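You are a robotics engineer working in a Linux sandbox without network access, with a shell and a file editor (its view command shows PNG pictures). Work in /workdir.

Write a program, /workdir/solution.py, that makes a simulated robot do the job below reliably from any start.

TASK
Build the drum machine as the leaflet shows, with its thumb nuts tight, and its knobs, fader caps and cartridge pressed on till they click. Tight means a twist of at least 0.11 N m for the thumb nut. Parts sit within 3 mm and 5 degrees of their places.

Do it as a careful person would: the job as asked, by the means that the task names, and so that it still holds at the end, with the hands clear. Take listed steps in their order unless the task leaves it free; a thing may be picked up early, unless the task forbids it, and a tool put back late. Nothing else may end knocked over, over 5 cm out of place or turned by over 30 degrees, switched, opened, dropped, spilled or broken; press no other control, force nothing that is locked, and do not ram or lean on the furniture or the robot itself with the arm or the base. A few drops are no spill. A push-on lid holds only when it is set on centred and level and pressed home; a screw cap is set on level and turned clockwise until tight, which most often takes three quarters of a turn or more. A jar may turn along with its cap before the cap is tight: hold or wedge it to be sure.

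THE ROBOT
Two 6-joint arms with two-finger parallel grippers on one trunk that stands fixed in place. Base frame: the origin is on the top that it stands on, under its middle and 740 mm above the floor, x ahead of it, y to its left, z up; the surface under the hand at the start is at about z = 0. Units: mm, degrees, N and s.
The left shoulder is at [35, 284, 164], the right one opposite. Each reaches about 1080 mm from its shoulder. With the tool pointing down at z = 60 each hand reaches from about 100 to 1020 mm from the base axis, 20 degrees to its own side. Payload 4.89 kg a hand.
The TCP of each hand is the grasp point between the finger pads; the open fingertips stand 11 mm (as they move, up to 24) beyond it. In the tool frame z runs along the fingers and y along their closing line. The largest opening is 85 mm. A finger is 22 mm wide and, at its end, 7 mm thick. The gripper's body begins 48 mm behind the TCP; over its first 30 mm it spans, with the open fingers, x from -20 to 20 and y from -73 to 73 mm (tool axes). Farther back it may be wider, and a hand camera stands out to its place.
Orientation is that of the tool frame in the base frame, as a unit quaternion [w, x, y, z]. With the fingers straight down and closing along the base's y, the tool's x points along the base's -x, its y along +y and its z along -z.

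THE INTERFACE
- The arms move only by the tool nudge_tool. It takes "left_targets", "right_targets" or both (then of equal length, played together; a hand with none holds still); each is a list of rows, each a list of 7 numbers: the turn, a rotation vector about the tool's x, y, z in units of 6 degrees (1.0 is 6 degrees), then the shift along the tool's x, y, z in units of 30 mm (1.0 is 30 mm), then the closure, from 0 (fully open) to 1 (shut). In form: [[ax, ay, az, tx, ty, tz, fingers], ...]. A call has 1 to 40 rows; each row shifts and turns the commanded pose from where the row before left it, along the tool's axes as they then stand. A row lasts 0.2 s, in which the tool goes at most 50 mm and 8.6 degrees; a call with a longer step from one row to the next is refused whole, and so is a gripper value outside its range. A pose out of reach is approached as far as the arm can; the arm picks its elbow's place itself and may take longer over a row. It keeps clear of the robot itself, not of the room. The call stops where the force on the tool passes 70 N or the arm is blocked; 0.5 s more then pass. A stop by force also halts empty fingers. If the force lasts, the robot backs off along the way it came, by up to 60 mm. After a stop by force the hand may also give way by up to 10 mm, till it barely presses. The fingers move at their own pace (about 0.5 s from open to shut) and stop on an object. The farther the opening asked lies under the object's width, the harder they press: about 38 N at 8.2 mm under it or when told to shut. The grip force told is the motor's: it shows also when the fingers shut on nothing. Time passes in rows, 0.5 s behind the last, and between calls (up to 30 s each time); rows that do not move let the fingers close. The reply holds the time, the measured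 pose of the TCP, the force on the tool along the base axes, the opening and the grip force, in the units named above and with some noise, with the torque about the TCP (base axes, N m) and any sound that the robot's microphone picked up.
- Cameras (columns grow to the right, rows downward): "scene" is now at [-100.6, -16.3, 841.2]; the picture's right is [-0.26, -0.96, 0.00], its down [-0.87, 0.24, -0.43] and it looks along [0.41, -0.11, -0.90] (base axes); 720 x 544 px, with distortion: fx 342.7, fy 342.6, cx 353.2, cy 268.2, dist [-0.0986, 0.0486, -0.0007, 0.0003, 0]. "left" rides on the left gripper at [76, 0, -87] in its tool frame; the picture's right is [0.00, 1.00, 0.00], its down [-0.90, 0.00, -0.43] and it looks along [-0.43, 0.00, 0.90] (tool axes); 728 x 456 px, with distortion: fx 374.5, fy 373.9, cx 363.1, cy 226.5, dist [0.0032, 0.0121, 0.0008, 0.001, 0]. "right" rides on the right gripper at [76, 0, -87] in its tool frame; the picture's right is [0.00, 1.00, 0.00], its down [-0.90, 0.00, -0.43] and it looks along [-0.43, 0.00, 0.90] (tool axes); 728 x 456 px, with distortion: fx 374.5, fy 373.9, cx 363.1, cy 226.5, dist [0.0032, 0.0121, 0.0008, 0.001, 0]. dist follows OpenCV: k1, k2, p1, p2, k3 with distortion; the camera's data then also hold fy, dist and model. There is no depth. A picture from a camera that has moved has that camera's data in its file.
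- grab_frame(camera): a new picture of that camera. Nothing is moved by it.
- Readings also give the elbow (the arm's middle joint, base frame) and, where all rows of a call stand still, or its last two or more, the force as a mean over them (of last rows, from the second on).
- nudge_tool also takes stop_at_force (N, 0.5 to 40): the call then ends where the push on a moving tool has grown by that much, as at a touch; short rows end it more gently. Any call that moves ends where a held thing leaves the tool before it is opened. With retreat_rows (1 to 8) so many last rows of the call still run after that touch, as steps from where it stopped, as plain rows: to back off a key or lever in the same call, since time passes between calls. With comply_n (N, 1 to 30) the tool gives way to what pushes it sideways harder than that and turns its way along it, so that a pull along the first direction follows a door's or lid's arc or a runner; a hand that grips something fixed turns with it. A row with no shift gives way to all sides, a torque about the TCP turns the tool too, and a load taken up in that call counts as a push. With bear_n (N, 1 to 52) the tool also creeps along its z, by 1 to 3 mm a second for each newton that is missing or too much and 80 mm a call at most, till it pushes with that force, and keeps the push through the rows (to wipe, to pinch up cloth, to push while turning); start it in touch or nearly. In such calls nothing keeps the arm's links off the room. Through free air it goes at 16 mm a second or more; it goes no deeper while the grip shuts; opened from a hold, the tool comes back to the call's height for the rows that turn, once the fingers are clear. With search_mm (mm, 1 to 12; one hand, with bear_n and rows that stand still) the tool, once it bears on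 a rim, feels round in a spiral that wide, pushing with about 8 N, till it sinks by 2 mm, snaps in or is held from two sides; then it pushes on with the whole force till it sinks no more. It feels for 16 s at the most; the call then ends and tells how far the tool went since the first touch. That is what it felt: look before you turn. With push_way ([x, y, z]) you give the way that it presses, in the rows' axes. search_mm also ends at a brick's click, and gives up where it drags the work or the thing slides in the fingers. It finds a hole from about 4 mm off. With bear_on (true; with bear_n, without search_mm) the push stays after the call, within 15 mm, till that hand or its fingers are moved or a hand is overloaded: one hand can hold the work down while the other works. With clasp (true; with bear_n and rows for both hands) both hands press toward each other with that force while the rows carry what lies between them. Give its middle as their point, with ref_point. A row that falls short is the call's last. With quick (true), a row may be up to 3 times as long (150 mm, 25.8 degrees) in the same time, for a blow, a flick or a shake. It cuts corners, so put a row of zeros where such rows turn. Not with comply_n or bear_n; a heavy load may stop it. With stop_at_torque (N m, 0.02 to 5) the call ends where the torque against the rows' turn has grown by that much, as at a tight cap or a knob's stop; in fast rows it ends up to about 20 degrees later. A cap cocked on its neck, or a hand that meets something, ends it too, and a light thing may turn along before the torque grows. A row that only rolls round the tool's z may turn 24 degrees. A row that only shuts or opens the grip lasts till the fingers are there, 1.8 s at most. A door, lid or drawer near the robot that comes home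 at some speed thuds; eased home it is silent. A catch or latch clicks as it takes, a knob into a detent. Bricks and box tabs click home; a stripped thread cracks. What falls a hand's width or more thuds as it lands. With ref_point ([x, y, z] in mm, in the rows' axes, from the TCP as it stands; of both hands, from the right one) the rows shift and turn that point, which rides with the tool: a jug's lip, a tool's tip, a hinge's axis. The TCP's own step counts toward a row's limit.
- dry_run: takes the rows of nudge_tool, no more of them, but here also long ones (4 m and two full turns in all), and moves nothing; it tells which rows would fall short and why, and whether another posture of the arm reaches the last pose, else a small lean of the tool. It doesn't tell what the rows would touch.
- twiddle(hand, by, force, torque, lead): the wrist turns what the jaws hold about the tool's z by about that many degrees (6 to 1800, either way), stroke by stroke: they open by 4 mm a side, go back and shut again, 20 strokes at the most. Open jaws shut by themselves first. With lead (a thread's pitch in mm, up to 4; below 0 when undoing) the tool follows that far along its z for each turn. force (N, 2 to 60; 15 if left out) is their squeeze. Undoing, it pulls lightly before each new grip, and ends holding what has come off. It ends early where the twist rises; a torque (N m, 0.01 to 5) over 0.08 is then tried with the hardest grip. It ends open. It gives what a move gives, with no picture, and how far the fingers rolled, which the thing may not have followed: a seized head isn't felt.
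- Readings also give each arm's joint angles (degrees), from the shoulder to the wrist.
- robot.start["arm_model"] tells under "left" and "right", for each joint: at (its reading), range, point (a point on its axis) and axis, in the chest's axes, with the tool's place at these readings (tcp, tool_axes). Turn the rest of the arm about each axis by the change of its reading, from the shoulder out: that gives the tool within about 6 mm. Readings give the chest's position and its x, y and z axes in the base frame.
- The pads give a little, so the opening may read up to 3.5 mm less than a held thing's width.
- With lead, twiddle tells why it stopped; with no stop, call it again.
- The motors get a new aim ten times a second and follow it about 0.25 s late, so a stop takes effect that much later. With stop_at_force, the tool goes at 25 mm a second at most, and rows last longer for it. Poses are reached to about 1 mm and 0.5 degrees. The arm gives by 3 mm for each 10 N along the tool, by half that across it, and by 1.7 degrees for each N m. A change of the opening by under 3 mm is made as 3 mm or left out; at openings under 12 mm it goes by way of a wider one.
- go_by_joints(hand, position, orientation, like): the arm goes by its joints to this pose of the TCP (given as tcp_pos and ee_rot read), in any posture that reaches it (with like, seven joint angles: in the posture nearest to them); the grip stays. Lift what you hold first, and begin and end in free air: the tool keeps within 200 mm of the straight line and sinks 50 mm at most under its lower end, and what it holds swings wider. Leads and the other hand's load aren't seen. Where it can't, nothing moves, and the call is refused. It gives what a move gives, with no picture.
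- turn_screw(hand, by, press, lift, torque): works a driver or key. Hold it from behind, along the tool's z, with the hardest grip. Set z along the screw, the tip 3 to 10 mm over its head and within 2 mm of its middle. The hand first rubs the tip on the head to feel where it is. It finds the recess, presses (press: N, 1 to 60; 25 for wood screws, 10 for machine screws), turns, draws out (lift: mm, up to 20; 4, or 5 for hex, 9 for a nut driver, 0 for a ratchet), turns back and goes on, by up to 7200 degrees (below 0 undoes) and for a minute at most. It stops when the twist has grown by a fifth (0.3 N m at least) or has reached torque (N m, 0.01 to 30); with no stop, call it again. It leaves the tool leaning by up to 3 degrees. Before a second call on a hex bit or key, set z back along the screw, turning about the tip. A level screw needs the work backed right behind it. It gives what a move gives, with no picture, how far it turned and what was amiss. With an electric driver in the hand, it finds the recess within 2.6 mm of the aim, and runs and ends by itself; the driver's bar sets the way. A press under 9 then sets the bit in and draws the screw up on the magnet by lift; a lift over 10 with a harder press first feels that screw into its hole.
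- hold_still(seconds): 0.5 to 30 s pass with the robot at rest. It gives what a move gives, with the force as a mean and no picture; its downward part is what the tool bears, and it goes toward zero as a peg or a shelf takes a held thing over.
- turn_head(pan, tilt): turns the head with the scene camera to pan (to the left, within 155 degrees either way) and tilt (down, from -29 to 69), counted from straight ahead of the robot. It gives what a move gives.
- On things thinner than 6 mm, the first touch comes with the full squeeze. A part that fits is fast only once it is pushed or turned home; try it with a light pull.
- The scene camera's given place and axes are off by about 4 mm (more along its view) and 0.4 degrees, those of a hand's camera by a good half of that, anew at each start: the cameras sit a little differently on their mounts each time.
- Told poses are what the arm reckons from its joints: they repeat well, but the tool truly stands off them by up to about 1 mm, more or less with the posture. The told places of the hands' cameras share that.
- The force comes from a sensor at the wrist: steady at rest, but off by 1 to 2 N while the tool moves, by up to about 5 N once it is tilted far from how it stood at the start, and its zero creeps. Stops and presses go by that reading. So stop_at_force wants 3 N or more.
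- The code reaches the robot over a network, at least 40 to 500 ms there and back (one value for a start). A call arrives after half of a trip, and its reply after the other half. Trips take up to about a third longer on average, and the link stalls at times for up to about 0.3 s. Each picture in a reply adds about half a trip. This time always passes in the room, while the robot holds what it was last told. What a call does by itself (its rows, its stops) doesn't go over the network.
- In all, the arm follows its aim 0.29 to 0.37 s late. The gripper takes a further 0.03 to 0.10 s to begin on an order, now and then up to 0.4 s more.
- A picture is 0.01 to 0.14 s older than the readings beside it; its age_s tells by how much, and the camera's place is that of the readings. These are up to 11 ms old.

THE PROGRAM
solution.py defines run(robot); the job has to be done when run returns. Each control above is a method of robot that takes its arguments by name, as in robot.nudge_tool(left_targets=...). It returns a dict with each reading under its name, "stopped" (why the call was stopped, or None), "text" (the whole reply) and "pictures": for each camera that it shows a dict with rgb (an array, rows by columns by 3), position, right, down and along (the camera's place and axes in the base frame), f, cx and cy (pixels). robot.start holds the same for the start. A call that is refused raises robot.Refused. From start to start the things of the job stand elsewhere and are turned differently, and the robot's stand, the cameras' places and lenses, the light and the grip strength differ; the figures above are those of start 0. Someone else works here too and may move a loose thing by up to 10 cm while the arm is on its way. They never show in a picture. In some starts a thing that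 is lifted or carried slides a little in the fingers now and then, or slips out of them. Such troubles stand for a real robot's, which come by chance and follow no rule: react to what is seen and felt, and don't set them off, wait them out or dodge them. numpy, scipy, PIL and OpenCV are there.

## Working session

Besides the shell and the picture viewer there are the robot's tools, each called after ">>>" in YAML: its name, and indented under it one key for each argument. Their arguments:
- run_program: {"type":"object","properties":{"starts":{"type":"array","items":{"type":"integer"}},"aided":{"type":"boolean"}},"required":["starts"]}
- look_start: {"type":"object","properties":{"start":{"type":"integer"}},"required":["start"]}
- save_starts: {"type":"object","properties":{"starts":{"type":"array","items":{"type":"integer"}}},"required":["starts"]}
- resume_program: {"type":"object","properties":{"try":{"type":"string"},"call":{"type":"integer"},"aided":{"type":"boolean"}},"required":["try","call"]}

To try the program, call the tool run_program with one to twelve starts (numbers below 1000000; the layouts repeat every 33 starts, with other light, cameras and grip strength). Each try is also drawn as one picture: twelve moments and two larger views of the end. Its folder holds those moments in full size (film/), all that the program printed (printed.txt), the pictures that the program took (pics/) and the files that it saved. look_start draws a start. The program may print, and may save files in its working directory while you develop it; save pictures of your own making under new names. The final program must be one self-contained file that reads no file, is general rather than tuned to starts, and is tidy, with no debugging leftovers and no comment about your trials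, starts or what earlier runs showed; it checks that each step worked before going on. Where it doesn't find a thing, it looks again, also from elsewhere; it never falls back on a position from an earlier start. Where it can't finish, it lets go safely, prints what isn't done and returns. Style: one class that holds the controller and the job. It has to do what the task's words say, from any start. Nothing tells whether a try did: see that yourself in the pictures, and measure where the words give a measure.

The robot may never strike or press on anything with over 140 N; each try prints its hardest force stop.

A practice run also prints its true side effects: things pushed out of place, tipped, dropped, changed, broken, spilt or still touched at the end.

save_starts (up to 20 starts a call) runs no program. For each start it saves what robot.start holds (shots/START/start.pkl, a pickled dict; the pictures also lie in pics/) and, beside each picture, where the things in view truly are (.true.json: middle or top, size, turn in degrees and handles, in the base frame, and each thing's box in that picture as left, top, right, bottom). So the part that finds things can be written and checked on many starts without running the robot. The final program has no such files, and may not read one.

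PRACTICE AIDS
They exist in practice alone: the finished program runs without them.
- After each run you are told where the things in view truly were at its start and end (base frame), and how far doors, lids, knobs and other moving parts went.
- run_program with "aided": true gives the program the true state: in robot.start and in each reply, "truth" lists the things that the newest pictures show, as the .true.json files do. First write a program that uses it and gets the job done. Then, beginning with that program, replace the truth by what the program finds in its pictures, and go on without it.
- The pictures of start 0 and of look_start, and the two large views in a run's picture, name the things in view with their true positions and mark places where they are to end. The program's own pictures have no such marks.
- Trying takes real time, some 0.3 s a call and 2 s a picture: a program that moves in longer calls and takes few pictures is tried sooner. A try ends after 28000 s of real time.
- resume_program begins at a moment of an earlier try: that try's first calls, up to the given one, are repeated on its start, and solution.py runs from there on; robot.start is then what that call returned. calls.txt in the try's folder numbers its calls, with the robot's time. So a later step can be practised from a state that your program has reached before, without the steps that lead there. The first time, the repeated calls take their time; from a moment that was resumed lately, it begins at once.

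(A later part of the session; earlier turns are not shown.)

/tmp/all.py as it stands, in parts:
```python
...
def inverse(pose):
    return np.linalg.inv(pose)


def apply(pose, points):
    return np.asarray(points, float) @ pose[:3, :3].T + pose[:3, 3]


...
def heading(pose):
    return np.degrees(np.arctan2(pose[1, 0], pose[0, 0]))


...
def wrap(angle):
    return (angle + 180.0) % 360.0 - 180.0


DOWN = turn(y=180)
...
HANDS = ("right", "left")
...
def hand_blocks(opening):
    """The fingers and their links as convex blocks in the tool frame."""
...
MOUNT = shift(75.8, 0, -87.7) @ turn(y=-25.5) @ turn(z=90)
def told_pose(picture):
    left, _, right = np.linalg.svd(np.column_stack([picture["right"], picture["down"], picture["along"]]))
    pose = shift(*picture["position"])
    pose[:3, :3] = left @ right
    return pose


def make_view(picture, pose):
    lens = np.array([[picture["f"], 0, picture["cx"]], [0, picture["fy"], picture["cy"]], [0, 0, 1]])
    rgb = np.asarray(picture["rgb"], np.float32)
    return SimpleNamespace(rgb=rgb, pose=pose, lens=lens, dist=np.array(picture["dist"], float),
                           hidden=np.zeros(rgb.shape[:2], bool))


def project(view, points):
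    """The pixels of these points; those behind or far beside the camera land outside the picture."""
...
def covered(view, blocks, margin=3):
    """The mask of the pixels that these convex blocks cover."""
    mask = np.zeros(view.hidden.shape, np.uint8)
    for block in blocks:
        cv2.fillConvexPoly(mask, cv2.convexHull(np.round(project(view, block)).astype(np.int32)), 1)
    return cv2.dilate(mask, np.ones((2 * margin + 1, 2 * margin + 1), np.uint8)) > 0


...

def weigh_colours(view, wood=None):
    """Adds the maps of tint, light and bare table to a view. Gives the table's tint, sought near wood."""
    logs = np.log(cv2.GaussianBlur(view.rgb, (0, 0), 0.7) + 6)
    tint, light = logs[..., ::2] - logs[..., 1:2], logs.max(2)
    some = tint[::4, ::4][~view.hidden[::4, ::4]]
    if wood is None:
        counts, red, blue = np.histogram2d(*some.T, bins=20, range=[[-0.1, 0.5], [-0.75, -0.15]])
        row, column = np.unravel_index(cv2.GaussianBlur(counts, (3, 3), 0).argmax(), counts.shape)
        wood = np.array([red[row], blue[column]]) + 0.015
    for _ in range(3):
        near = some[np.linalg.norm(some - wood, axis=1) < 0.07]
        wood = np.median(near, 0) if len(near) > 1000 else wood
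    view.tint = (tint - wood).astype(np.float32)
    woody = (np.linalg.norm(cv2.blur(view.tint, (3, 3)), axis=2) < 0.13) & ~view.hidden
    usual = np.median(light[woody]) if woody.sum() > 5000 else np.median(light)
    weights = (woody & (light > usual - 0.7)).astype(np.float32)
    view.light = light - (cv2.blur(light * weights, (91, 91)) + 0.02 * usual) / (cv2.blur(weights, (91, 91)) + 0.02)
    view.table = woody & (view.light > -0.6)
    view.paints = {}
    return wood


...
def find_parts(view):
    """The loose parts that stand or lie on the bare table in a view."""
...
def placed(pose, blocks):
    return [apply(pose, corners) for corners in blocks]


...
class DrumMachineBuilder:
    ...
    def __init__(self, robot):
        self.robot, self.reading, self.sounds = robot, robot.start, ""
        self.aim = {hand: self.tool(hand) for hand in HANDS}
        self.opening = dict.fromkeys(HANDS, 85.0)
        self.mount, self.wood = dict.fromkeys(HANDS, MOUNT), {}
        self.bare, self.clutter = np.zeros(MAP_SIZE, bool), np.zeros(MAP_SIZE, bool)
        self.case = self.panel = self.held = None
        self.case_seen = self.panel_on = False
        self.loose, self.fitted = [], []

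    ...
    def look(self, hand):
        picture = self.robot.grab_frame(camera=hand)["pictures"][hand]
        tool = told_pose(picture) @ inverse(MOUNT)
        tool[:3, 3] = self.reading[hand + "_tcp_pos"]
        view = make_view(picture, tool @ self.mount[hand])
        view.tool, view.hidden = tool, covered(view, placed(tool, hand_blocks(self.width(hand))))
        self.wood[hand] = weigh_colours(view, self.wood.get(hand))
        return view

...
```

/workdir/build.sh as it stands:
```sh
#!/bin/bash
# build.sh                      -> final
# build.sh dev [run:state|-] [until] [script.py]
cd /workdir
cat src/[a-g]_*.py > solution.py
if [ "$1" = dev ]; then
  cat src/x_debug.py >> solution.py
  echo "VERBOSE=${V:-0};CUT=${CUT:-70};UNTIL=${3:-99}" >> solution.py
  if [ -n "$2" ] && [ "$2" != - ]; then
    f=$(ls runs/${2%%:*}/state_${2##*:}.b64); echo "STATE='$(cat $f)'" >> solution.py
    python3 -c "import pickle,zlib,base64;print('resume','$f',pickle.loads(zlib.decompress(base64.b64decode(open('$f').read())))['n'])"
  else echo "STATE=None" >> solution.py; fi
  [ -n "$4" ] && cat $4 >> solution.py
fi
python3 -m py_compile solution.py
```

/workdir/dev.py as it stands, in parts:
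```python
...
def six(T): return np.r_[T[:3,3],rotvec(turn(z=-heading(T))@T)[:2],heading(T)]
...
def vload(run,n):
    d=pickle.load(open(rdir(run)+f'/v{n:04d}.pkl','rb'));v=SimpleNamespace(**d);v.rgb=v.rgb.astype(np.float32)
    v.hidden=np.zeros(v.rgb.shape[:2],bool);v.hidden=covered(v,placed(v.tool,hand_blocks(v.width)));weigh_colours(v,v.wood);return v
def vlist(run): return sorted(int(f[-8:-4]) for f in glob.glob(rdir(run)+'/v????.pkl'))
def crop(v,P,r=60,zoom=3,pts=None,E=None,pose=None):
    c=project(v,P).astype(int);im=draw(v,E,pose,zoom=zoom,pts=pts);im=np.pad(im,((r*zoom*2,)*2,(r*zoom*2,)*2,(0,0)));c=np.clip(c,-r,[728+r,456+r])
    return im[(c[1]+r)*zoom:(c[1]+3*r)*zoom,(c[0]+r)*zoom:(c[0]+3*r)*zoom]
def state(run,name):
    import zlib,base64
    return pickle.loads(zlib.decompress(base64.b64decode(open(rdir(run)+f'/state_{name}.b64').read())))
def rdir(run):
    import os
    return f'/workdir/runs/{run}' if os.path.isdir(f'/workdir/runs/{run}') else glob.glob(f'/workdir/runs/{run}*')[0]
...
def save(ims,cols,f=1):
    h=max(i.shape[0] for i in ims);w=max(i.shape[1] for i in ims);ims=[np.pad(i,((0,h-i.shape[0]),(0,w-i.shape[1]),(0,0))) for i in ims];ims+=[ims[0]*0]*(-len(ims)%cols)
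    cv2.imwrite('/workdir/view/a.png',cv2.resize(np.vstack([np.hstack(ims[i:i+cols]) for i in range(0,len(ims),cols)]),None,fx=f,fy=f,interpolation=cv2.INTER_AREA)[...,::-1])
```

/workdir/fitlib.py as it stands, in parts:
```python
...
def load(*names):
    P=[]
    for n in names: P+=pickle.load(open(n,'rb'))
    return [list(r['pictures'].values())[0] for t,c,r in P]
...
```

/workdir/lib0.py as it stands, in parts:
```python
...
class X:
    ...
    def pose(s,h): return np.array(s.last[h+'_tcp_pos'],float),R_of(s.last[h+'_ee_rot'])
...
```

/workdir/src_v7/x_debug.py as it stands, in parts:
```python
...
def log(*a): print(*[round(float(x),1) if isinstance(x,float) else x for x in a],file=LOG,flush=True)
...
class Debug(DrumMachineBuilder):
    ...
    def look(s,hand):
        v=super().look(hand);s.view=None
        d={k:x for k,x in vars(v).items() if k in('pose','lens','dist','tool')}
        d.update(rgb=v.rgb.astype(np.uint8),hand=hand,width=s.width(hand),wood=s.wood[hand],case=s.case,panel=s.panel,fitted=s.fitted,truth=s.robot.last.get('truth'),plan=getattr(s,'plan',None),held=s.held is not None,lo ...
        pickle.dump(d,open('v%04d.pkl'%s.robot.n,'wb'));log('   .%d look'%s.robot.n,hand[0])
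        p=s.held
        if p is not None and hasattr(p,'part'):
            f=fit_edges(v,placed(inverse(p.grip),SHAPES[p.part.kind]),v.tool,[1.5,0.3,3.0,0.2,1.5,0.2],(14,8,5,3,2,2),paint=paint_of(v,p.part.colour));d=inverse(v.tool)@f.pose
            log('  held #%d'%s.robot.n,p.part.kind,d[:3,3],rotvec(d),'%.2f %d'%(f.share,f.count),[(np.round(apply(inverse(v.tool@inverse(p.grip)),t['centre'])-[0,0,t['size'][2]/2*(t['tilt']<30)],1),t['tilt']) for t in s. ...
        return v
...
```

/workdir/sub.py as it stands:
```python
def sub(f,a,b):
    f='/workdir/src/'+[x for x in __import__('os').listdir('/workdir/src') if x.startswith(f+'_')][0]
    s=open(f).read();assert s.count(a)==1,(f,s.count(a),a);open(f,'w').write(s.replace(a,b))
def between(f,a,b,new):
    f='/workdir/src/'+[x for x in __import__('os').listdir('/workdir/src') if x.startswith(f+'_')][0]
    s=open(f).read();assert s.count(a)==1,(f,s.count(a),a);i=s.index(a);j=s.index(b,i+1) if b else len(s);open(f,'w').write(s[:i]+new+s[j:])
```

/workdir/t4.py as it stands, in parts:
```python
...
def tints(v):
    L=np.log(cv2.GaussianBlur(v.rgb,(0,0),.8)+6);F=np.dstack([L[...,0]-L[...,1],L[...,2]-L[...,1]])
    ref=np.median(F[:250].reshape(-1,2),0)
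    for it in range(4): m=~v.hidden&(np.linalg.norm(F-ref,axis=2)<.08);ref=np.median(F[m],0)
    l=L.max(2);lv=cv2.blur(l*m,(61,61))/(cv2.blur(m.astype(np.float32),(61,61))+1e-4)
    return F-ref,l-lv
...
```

```bash
cd /workdir && cat > s1.py <<'E'
from sub import *
between('c','def weigh_colours(view, wood=None):','    for _ in range(3):\n        near = some','''def weigh_colours(view, history):
    """Adds the maps of tint, light and bare table to a view, and its commonest tint to the camera's history of them.

    The table's tint is sought near the most usual one in that history."""
    logs = np.log(cv2.GaussianBlur(view.rgb, (0, 0), 0.7) + 6)
    tint, light = logs[..., ::2] - logs[..., 1:2], logs.max(2)
    some = tint[::4, ::4][~view.hidden[::4, ::4]]
    counts, red, blue = np.histogram2d(*some.T, bins=20, range=[[-0.1, 0.5], [-0.75, -0.15]])
    row, column = np.unravel_index(cv2.GaussianBlur(counts, (3, 3), 0).argmax(), counts.shape)
    history.append(np.array([red[row], blue[column]]) + 0.015)
    wood = min(history, key=lambda usual: np.linalg.norm(history - usual, axis=1).sum())
''')
sub('c','''    view.paints = {}
    return wood
''','''    view.paints = {}
''')
sub('f','self.mount, self.wood = dict.fromkeys(HANDS, MOUNT), {}','self.mount, self.tints = dict.fromkeys(HANDS, MOUNT), {hand: [] for hand in HANDS}')
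sub('f','self.wood[hand] = weigh_colours(view, self.wood.get(hand))','weigh_colours(view, self.tints[hand])')
sub('x','wood=s.wood[hand]','wood=list(s.tints[hand][:-1])')
E
python s1.py; python - <<'E'
s=open('/workdir/dev.py').read()
s=s.replace("weigh_colours(v,v.wood);return v","weigh_colours(v,list(v.wood) if isinstance(v.wood,list) else [v.wood]*2);return v")
open('/workdir/dev.py','w').write(s)
E
cat > s1.py <<'E'
from dev import *
runs=sorted(r.split('/')[-1] for p in sys.argv[1:] for r in glob.glob(f'runs/{p}_*'))
for run in runs:
    H={h:[] for h in HANDS};D=[];wrong=0;first={}
    for n in vlist(run):
        d=pickle.load(open(rdir(run)+f'/v{n:04d}.pkl','rb'));v=SimpleNamespace(**d);v.rgb=v.rgb.astype(np.float32)
        v.hidden=np.zeros(v.rgb.shape[:2],bool);v.hidden=covered(v,placed(v.tool,hand_blocks(v.width)));weigh_colours(v,H[v.hand])
        l=np.log(cv2.GaussianBlur(v.rgb,(0,0),.7)+6)[9,9];w=l[::2]-l[1]-v.tint[9,9]
        D.append((np.linalg.norm(w-v.wood),n,w,v.wood,v.table.mean()));wrong+=np.linalg.norm(H[v.hand][-1]-w)>.08;first.setdefault(v.hand,H[v.hand][0])
    m=max(D,key=lambda x:x[0])
    print(run,len(D),'odd',wrong,first['right'],first['left'],'n>.02:',sum(x[0]>.02 for x in D),'max %.2f #%d'%m[:2],m[2],m[3],'%.2f'%m[4],flush=True)
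E
(python s1.py 046 > /tmp/a.txt &  python s1.py 040 > /tmp/b.txt; wait); cat /tmp/a.txt /tmp/b.txt; df -h /workdir | tail -1
```

```text
046_start124 62 odd 0 [ 0.18 -0.26] [ 0.18 -0.26] n>.02: 0 max 0.00 #7 [ 0.19 -0.24] [ 0.19 -0.24] 0.52
046_start125 73 odd 9 [ 0.24 -0.43] [ 0.21 -0.41] n>.02: 3 max 0.09 #251 [ 0.25 -0.41] [ 0.2  -0.33] 0.36
046_start126 71 odd 1 [ 0.24 -0.38] [ 0.21 -0.38] n>.02: 0 max 0.00 #208 [ 0.27 -0.41] [ 0.27 -0.41] 0.42
046_start127 62 odd 3 [ 0.28 -0.38] [ 0.28 -0.41] n>.02: 0 max 0.00 #7 [ 0.27 -0.38] [ 0.27 -0.38] 0.42
046_start128 63 odd 1 [ 0.21 -0.34] [ 0.18 -0.34] n>.02: 0 max 0.01 #153 [ 0.21 -0.35] [ 0.21 -0.34] 0.35
046_start129 64 odd 0 [ 0.18 -0.32] [ 0.18 -0.32] n>.02: 0 max 0.00 #30 [ 0.16 -0.28] [ 0.16 -0.28] 0.33
046_start130 64 odd 1 [ 0.15 -0.32] [ 0.24 -0.34] n>.02: 0 max 0.00 #7 [ 0.16 -0.31] [ 0.16 -0.31] 0.49
046_start131 62 odd 0 [ 0.21 -0.32] [ 0.28 -0.34] n>.02: 0 max 0.00 #7 [ 0.21 -0.3 ] [ 0.21 -0.3 ] 0.53
046_start132 64 odd 1 [ 0.21 -0.32] [ 0.18 -0.29] n>.02: 0 max 0.00 #440 [ 0.2  -0.28] [ 0.2  -0.28] 0.49
046_start133 62 odd 2 [ 0.28 -0.43] [ 0.28 -0.43] n>.02: 1 max 0.07 #224 [ 0.24 -0.37] [ 0.2  -0.31] 0.34
046_start134 62 odd 2 [ 0.24 -0.38] [ 0.21 -0.38] n>.02: 1 max 0.08 #213 [ 0.24 -0.41] [ 0.2  -0.34] 0.09
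046_start135 75 odd 4 [ 0.24 -0.41] [ 0.24 -0.43] n>.02: 0 max 0.02 #234 [ 0.24 -0.41] [ 0.23 -0.39] 0.26
040_start112 64 odd 0 [ 0.21 -0.29] [ 0.21 -0.34] n>.02: 0 max 0.02 #206 [ 0.19 -0.22] [ 0.18 -0.2 ] 0.24
040_start113 72 odd 1 [ 0.24 -0.38] [ 0.28 -0.41] n>.02: 0 max 0.01 #270 [ 0.26 -0.35] [ 0.26 -0.35] 0.40
040_start114 62 odd 0 [ 0.24 -0.38] [ 0.18 -0.32] n>.02: 0 max 0.00 #211 [ 0.24 -0.36] [ 0.24 -0.35] 0.15
040_start115 62 odd 0 [ 0.15 -0.29] [ 0.18 -0.32] n>.02: 0 max 0.01 #7 [ 0.15 -0.29] [ 0.16 -0.29] 0.47
040_start116 74 odd 1 [ 0.28 -0.34] [ 0.18 -0.29] n>.02: 0 max 0.01 #224 [ 0.27 -0.35] [ 0.27 -0.34] 0.52
040_start117 70 odd 4 [ 0.28 -0.41] [ 0.24 -0.41] n>.02: 1 max 0.06 #322 [ 0.27 -0.39] [ 0.25 -0.34] 0.48
040_start118 62 odd 2 [ 0.24 -0.38] [ 0.24 -0.41] n>.02: 0 max 0.00 #105 [ 0.25 -0.37] [ 0.25 -0.38] 0.25
040_start119 64 odd 2 [ 0.24 -0.34] [ 0.21 -0.34] n>.02: 0 max 0.02 #311 [ 0.22 -0.3 ] [ 0.23 -0.32] 0.54
040_start120 71 odd 3 [ 0.24 -0.43] [ 0.24 -0.41] n>.02: 0 max 0.00 #231 [ 0.25 -0.39] [ 0.24 -0.38] 0.30
040_start121 68 odd 3 [ 0.24 -0.41] [ 0.24 -0.38] n>.02: 1 max 0.05 #226 [ 0.24 -0.38] [ 0.22 -0.34] 0.32
040_start122 64 odd 2 [ 0.24 -0.38] [ 0.24 -0.41] n>.02: 0 max 0.00 #19 [ 0.23 -0.38] [ 0.23 -0.38] 0.37
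040_start123 68 odd 4 [ 0.24 -0.41] [ 0.21 -0.41] n>.02: 0 max 0.00 #198 [ 0.24 -0.4 ] [ 0.24 -0.4 ] 0.39
/dev/vda        252G   14G   69G  17% /
```

```bash
cd /workdir && cat > s1.py <<'E'
from dev import *
st=state('048_start143','09')['vars'];H=[]
names=sorted(f.split('/')[-1][:3] for f in glob.glob('runs/047_start143/pics/*_right.png'))[1:]
for n in names:
    j=json.load(open(f'runs/047_start143/pics/{n}_right.json'));j['rgb']=cv2.imread(f'runs/047_start143/pics/{n}_right.png')[...,::-1]
    w=10.4 if '272'<=n<='294' else 0 if j['position'][2]>400 else 32
    tool=told_pose(j)@inverse(MOUNT);v=make_view(j,tool@st['mount']['right']);v.tool=tool;v.hidden=covered(v,placed(tool,hand_blocks(w)));weigh_colours(v,H)
    if n>='263': print(n,'%.2f'%v.table.mean(),sum(p.kind=='nut' for p in find_parts(v)),end=' | ')
E
python s1.py; awk 'length>120' src/[a-g]*.py
cat > ends.py <<'E'
import sys,glob,cv2,numpy as np
fs=sorted(glob.glob(f'runs/{sys.argv[1]}_*/film.png'),key=lambda f:int(f.split('start')[1].split('/')[0]))[int(sys.argv[2]):int(sys.argv[3])]
ims=[]
for f in fs:
    im=cv2.imread(f)[600:,640:].copy();cv2.putText(im,f.split('/')[1],(5,20),0,.6,(255,255,255),2);ims.append(im)
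ims+=[ims[0]*0]*(-len(ims)%3)
cv2.imwrite('view/a.png',np.vstack([np.hstack(ims[i:i+3]) for i in range(0,len(ims),3)]))
E
ls runs/047_start136 runs/047_start136/film; python ends.py 047 0 6
```

```text
263 0.40 0 | 272 0.37 0 | 276 0.15 0 | 279 0.23 0 | 282 0.38 1 | 285 0.36 1 | 294 0.33 0 | 298 0.39 1 | 300 0.64 2 | 302 0.67 1 | 305 0.72 1 | 307 0.79 2 | 309 0.34 1 | 311 0.29 2 | 313 0.69 1 | 316 0.57 1 | 318 0.62 1 | 320 0.61 1 | 322 0.44 1 | 324 0.34 2 | 355 0.44 2 | 390 0.44 2 | 397 0.45 1 | 403 0.77 1 | 405 0.74 1 | 407 0.72 1 | 409 0.65 1 | 411 0.51 2 | 413 0.60 1 | 420 0.76 1 | 422 0.74 1 | 424 0.72 1 | 426 0.65 1 | 428 0.51 2 | 430 0.59 1 | 437 0.76 1 | 439 0.74 1 | 442 0.65 1 | 444 0.72 1 | 446 0.51 2 | 448 0.59 1 | 454 0.76 1 | 456 0.74 1 | runs/047_start136:
calls.txt
film
film.png
pics
printed.txt
solution.py

runs/047_start136/film:
00_0s.png
01_44s.png
02_94s.png
03_135s.png
04_192s.png
05_272s.png
06_380s.png
07_610s.png
08_942s.png
09_1186s.png
10_1388s.png
11_1555s.png
```

View /workdir/view/a.png

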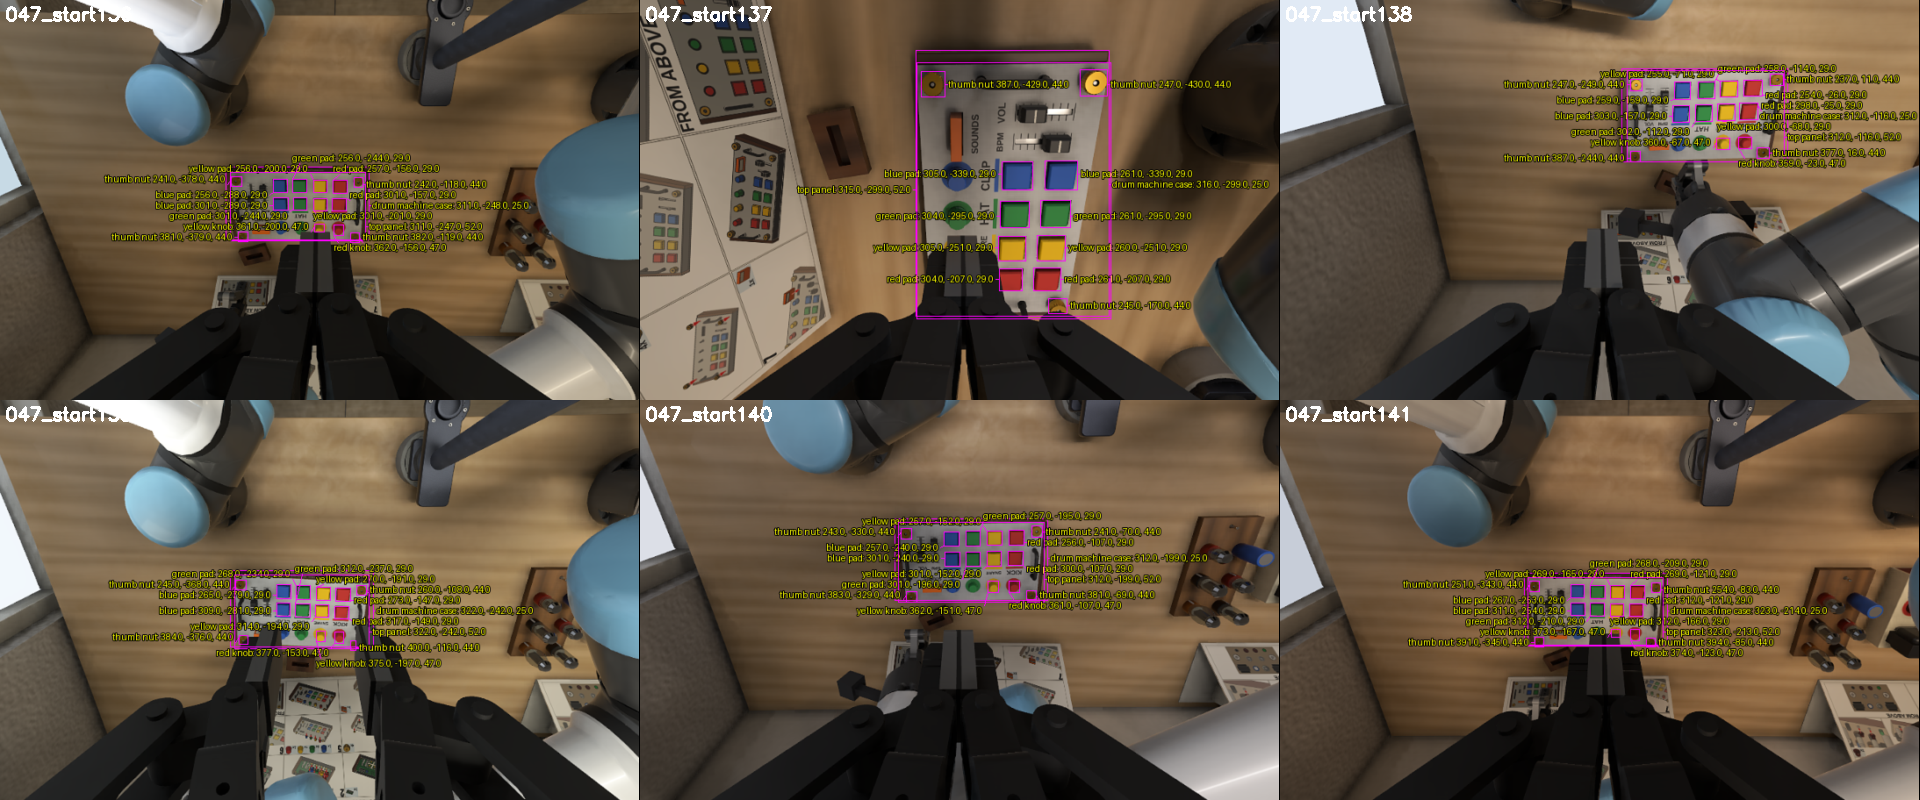

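```bash
cd /workdir && cat > ends.py <<'E'
import sys,glob,cv2,numpy as np
ds=sorted(glob.glob(f'runs/{sys.argv[1]}_*'),key=lambda f:int(f.split('start')[1]))
ims=[]
for d in ds:
    f=sorted(glob.glob(d+'/pics/*.png'),key=lambda f:int(f.split('/')[-1].split('_')[0]))[-1]
    im=cv2.imread(f);im=(255*(im/255.)**.7).astype(np.uint8)[:380,110:620];im=cv2.resize(im,None,fx=.8,fy=.8,interpolation=cv2.INTER_AREA);cv2.putText(im,d.split('start')[1],(5,20),0,.6,(255,255,255),2);ims.append(im)
ims+=[ims[0]*0]*(-len(ims)%4)
cv2.imwrite('view/a.png',np.vstack([np.hstack(ims[i:i+4]) for i in range(0,len(ims),4)]))
E
python ends.py 047; python -c "
import cv2;print(cv2.imread('runs/047_start136/film/11_1555s.png').shape)"
```

```text
(400, 640, 3)
```

View /workdir/view/a.png

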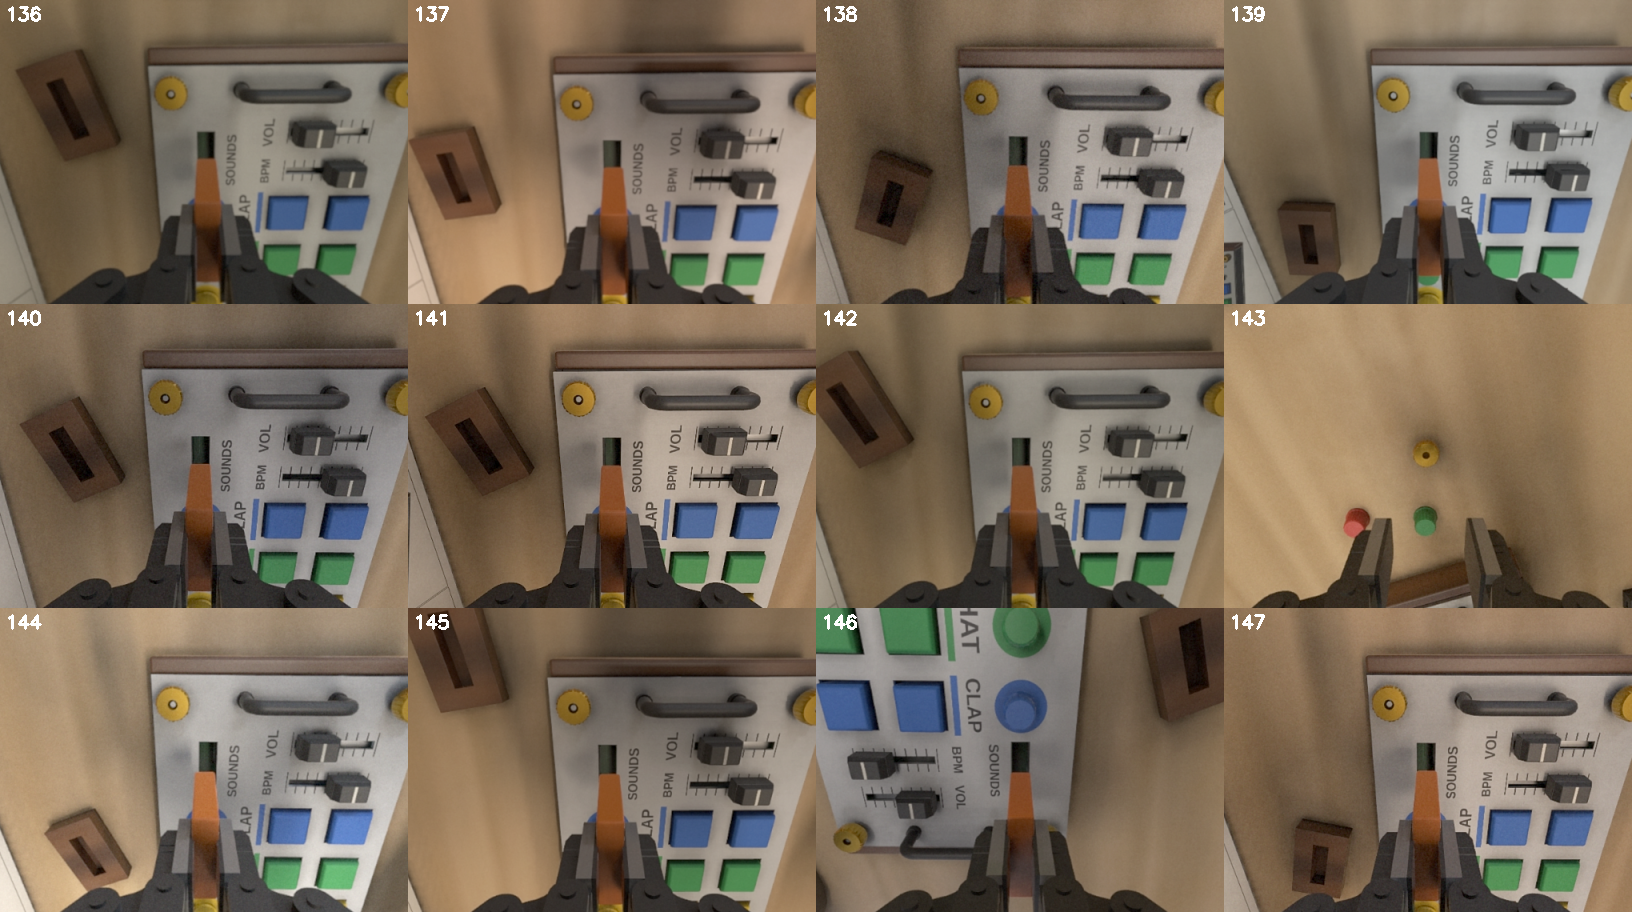

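```bash
cd /workdir && cat > s1.py <<'E'
from dev import *
out=[]
for d in sorted(glob.glob('runs/03[8]_*')+glob.glob('runs/04[067]_*')):
    fs=sorted(glob.glob(d+'/pics/*.json'),key=lambda f:int(f.split('/')[-1].split('_')[0]))[-2:]
    if len(fs)<2: continue
    T=[told_pose(json.load(open(f)))@inverse(MOUNT)@DOWN for f in fs]
    out.append('%s:%d'%(d.split('start')[1],wrap(heading(T[1])-heading(T[0]))))
print(' '.join(out))
E
python s1.py; ls view | head -50; ls runs/004_start3 runs/005_start3
```

```text
100:-18 101:-19 102:4 103:0 104:-8 105:23 106:3 107:-21 108:-24 109:0 110:-3 111:-22 112:-7 113:-22 114:13 115:28 116:4 117:5 118:71 119:-179 120:9 121:-12 122:-20 123:1 124:3 125:3 126:16 127:-3 128:0 129:-6 130:3 131:1 132:78 133:-17 134:-18 135:2 136:-17 137:-8 138:24 139:0 140:-23 141:-23 142:-25 143:139 144:-22 145:-9 146:-97 147:13
a.png
b.png
c.png
sc0.png
sc1.png
sc2.png
sc3.png
runs/004_start3:
calls.txt
film
film.png
pics
pics.pkl
printed.txt
solution.py

runs/005_start3:
calls.txt
film
film.png
pics
pics.pkl
printed.txt
solution.py
```

```bash
cd /workdir && grep -h -A12 "== 20" runs/046_start132/log.txt runs/040_start118/log.txt | grep -v "^   \." | cut -c1-200; cat > s1.py <<'E'
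from dev import *
ims=[]
for run in ('046_start124','046_start127','046_start133','046_start132'):
    P=[p for p in state(run,'01')['vars']['loose'] if p.kind=='cartridge'][0].pose
    c={1:[],-1:[]}
    for n in vlist(run)[:-2]:
        d=pickle.load(open(rdir(run)+f'/v{n:04d}.pkl','rb'));v=SimpleNamespace(**d);q=apply(P,[0,0,30]);px=project(v,q)
        if not(40<px[0]<690 and 40<px[1]<280): continue
        e=apply(inverse(P),v.pose[:3,3])-[0,0,30];c[int(np.sign(e[1]))].append((abs(e[1])/np.linalg.norm(e)**2,n))
    for s in (1,-1):
        if c[s]:
            v=vload(run,max(c[s])[1]);ims.append(crop(v,apply(P,[0,0,30]),45,4))
        else: ims.append(np.zeros((360,360,3),np.uint8))
save(ims,4,.9)
E
python s1.py
```

```text
== 20 cartridge #482 t=1724 cpu=28
 take #482 orange cartridge right [ 465.  -206.9    0.     0.     0.    79.1] cost 1  tool [ 0.  -0.  79.1]
  held #490 cartridge [-0.8 -0.1 -2. ] [ 0.   0.3 -0. ] 0.68 39 []
--
== 20 cartridge #473 t=1520 cpu=44
 take #473 orange cartridge left [ 454.6 -244.1    0.     0.     0.   116.2] cost 2  tool [ -0.   -0.  -63.8]
  held #481 cartridge [-0.2  0.4 -2.4] [-0.1  0.5  0.1] 0.93 51 []
```

View /workdir/view/a.png

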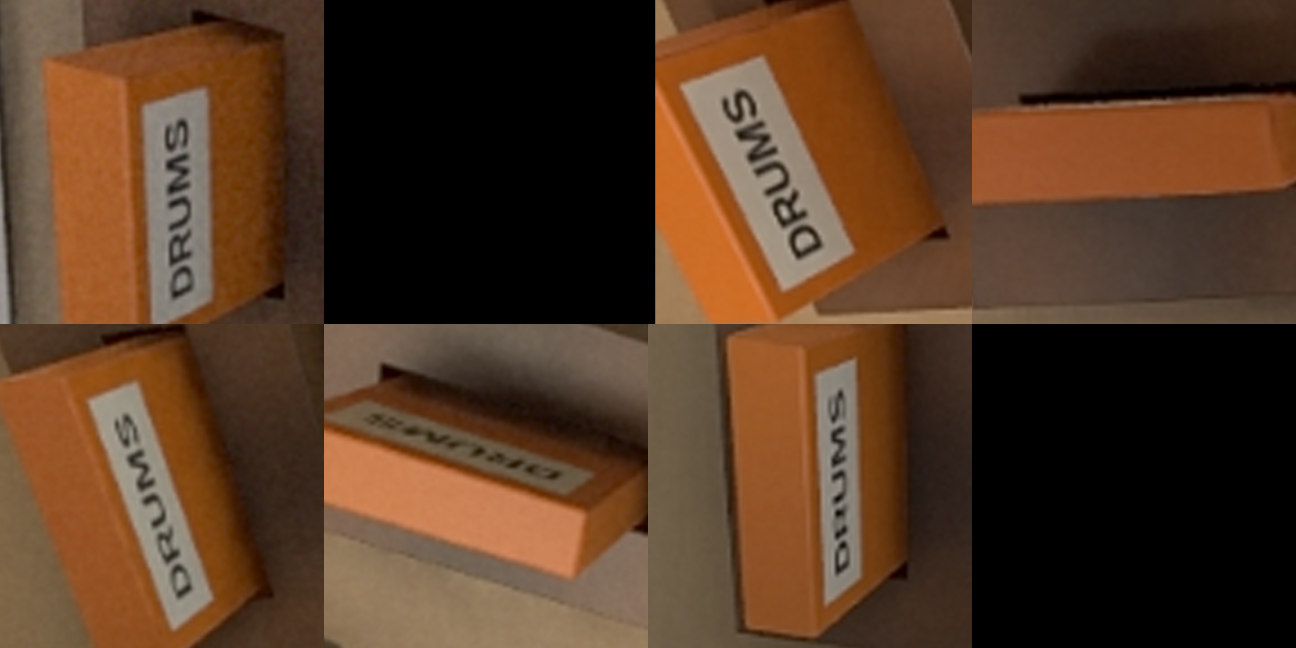

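```bash
cd /workdir && cat > s1.py <<'E'
from dev import *
ims=[]
for d in ('runs/040_start118','runs/046_start132','runs/047_start146'):
    fs=sorted(glob.glob(d+'/pics/*.json'),key=lambda f:int(f.split('/')[-1].split('_')[0]))[-3:]
    for f in fs:
        print(f,six(told_pose(json.load(open(f)))@inverse(MOUNT)@DOWN));ims.append(cv2.imread(f[:-4]+'png')[...,::-1])
save(ims,3,.55)
E
python s1.py; grep -h -A22 "== 20" runs/046_start132/log.txt | cut -c1-170
```

```text
runs/040_start118/pics/515_left.json [ 298.47 -169.98  139.89   -0.08   -0.07    8.06]
runs/040_start118/pics/531_left.json [ 456.13 -244.51  139.56   -0.19   -0.05  -63.81]
runs/040_start118/pics/537_left.json [ 271.17 -103.35  139.48   -0.1     0.09    7.83]
runs/046_start132/pics/530_right.json [ 321.89 -241.44  140.15    0.03    0.11  157.94]
runs/046_start132/pics/542_right.json [ 465.61 -207.02  139.46    0.18    0.18   78.94]
runs/046_start132/pics/548_right.json [ 331.09 -171.52  139.37    0.32   -0.13  157.54]
runs/047_start146/pics/621_left.json [459.97 -57.79 140.12  -0.16  -0.17  50.  ]
runs/047_start146/pics/623_left.json [336.12   1.14 139.71  -0.05  -0.08  -0.21]
runs/047_start146/pics/629_left.json [ 341.67 -322.71  138.35   -0.07    0.11  -97.85]
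== 20 cartridge #482 t=1724 cpu=28
 take #482 orange cartridge right [ 465.  -206.9    0.     0.     0.    79.1] cost 1  tool [ 0.  -0.  79.1]
   .483 nudge r  [465.1, -206.8, 139.9] F [-1.0, -0.3, -0.2] w 22.1  
   .484 look r
   .485 nudge r  [464.3, -204.4, 115.1] F [-0.4, 0.0, 1.0] w 22.1  
   .486 nudge r {'stop_at_force': 6.0} [464.4, -204.4, 54.7] F [0.0, 0.1, 0.9] w 22.1  
   .487 nudge r  [464.4, -204.4, 54.8] F [-0.2, 0.0, 1.0] w 10.1  
   .488 nudge r  [464.3, -204.3, 139.3] F [-0.1, -1.2, 0.1] w 10.1  
   .489 nudge r  [331.0, -170.9, 139.0] F [0.1, -0.4, -0.1] w 10.1  
   .490 look r
  held #490 cartridge [-0.8 -0.1 -2. ] [ 0.   0.3 -0. ] 0.68 39 []
   .491 nudge r  [330.6, -171.9, 120.0] F [-0.4, -0.4, 0.1] w 10.1  
   .492 nudge r {'stop_at_force': 6.01} [330.4, -171.7, 104.3] F [-0.1, 0.1, -0.3] w 10.1  
   .493 nudge r  [331.6, -172.1, 104.6] F [0.2, 0.1, 0.6] w 10.1  
   .494 nudge r  [330.5, -170.8, 104.6] F [-0.7, -0.6, 0.7] w 10.1  
   .495 nudge r  [331.6, -171.0, 104.2] F [-0.8, -0.7, 0.4] w 10.1  
   .496 nudge r {'stop_at_force': 5.01} [330.7, -171.3, 87.5] F [-1.1, -0.4, 0.4] w 10.1 stopped in row 6 (right hand):  changed 
   .497 nudge r {'stop_at_force': 5.01} [330.5, -171.0, 86.7] F [-0.5, 0.5, -0.1] w 10.1 stopped in row 3 (right hand):  changed 
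   .498 nudge r {'bear_n': 25, 'search_mm': 3} [328.2, -170.7, 64.7] F [0.1, -0.9, 2.8] w 10.1 stopped in row 6 (right hand): it sank and be {'he right tool went since th
  insert #498 cartridge True [-2.8  0.7 -3.5] snap case [ 234.2 -185.2    0.9  -22.8]
   .499 nudge r  [328.2, -170.7, 64.7] F [0.0, -0.4, 0.9] w 16.0  
   .500 nudge r  [328.2, -170.7, 64.7] F [-0.4, -0.6, 0.9] w 16.0  
   .501 nudge r  [331.6, -171.1, 103.9] F [-0.6, -0.9, -0.3] w 16.0  
```

View /workdir/view/a.png

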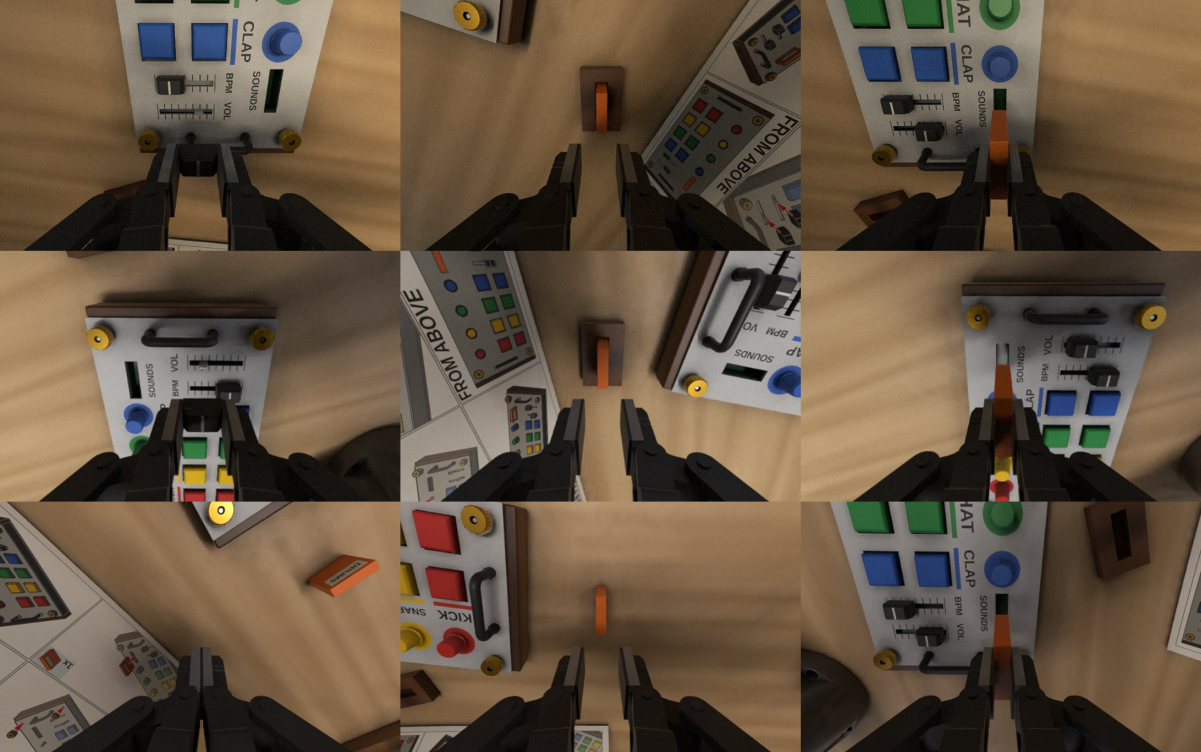

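```bash
cd /workdir && grep -h "survey \[\|!case" runs/046_start132/log.txt runs/040_start118/log.txt | cut -c1-200; python -c "
import json
for k in (0,19):
    print([(t['name'],t['centre'],t['yaw']) for t in json.load(open(f'shots/{k}/pics/000_scene.true.json'))['things'] if 'case' in t['name']])"; ./build.sh dev
```

```text
 survey [ 237.1 -182.     5.7   -0.1   -0.1  -23. ] [ 349.4 -511.4    3.7    0.1    0.1  124.9] {'pad': 7, 'nut': 4, 'knob': 4, 'cap': 2, 'cartridge': 1}
  !case #41 True [ 237.1 -182.     5.7   -0.1   -0.1  -23. ] [ 235.  -182.5    0.6   -0.    -0.1  -23.1]
 survey [ 196.6 -162.8   -2.4   -0.    -0.     8.1] [ 320.8 -429.2   -1.9    0.    -0.1  -12.3] {'pad': 8, 'nut': 4, 'knob': 4, 'cap': 2, 'cartridge': 1}
[('drum machine case', [235.0, -182.0, 25.0], -23.0)]
[('drum machine case', [194.0, -162.0, 25.0], 8.0)]
```

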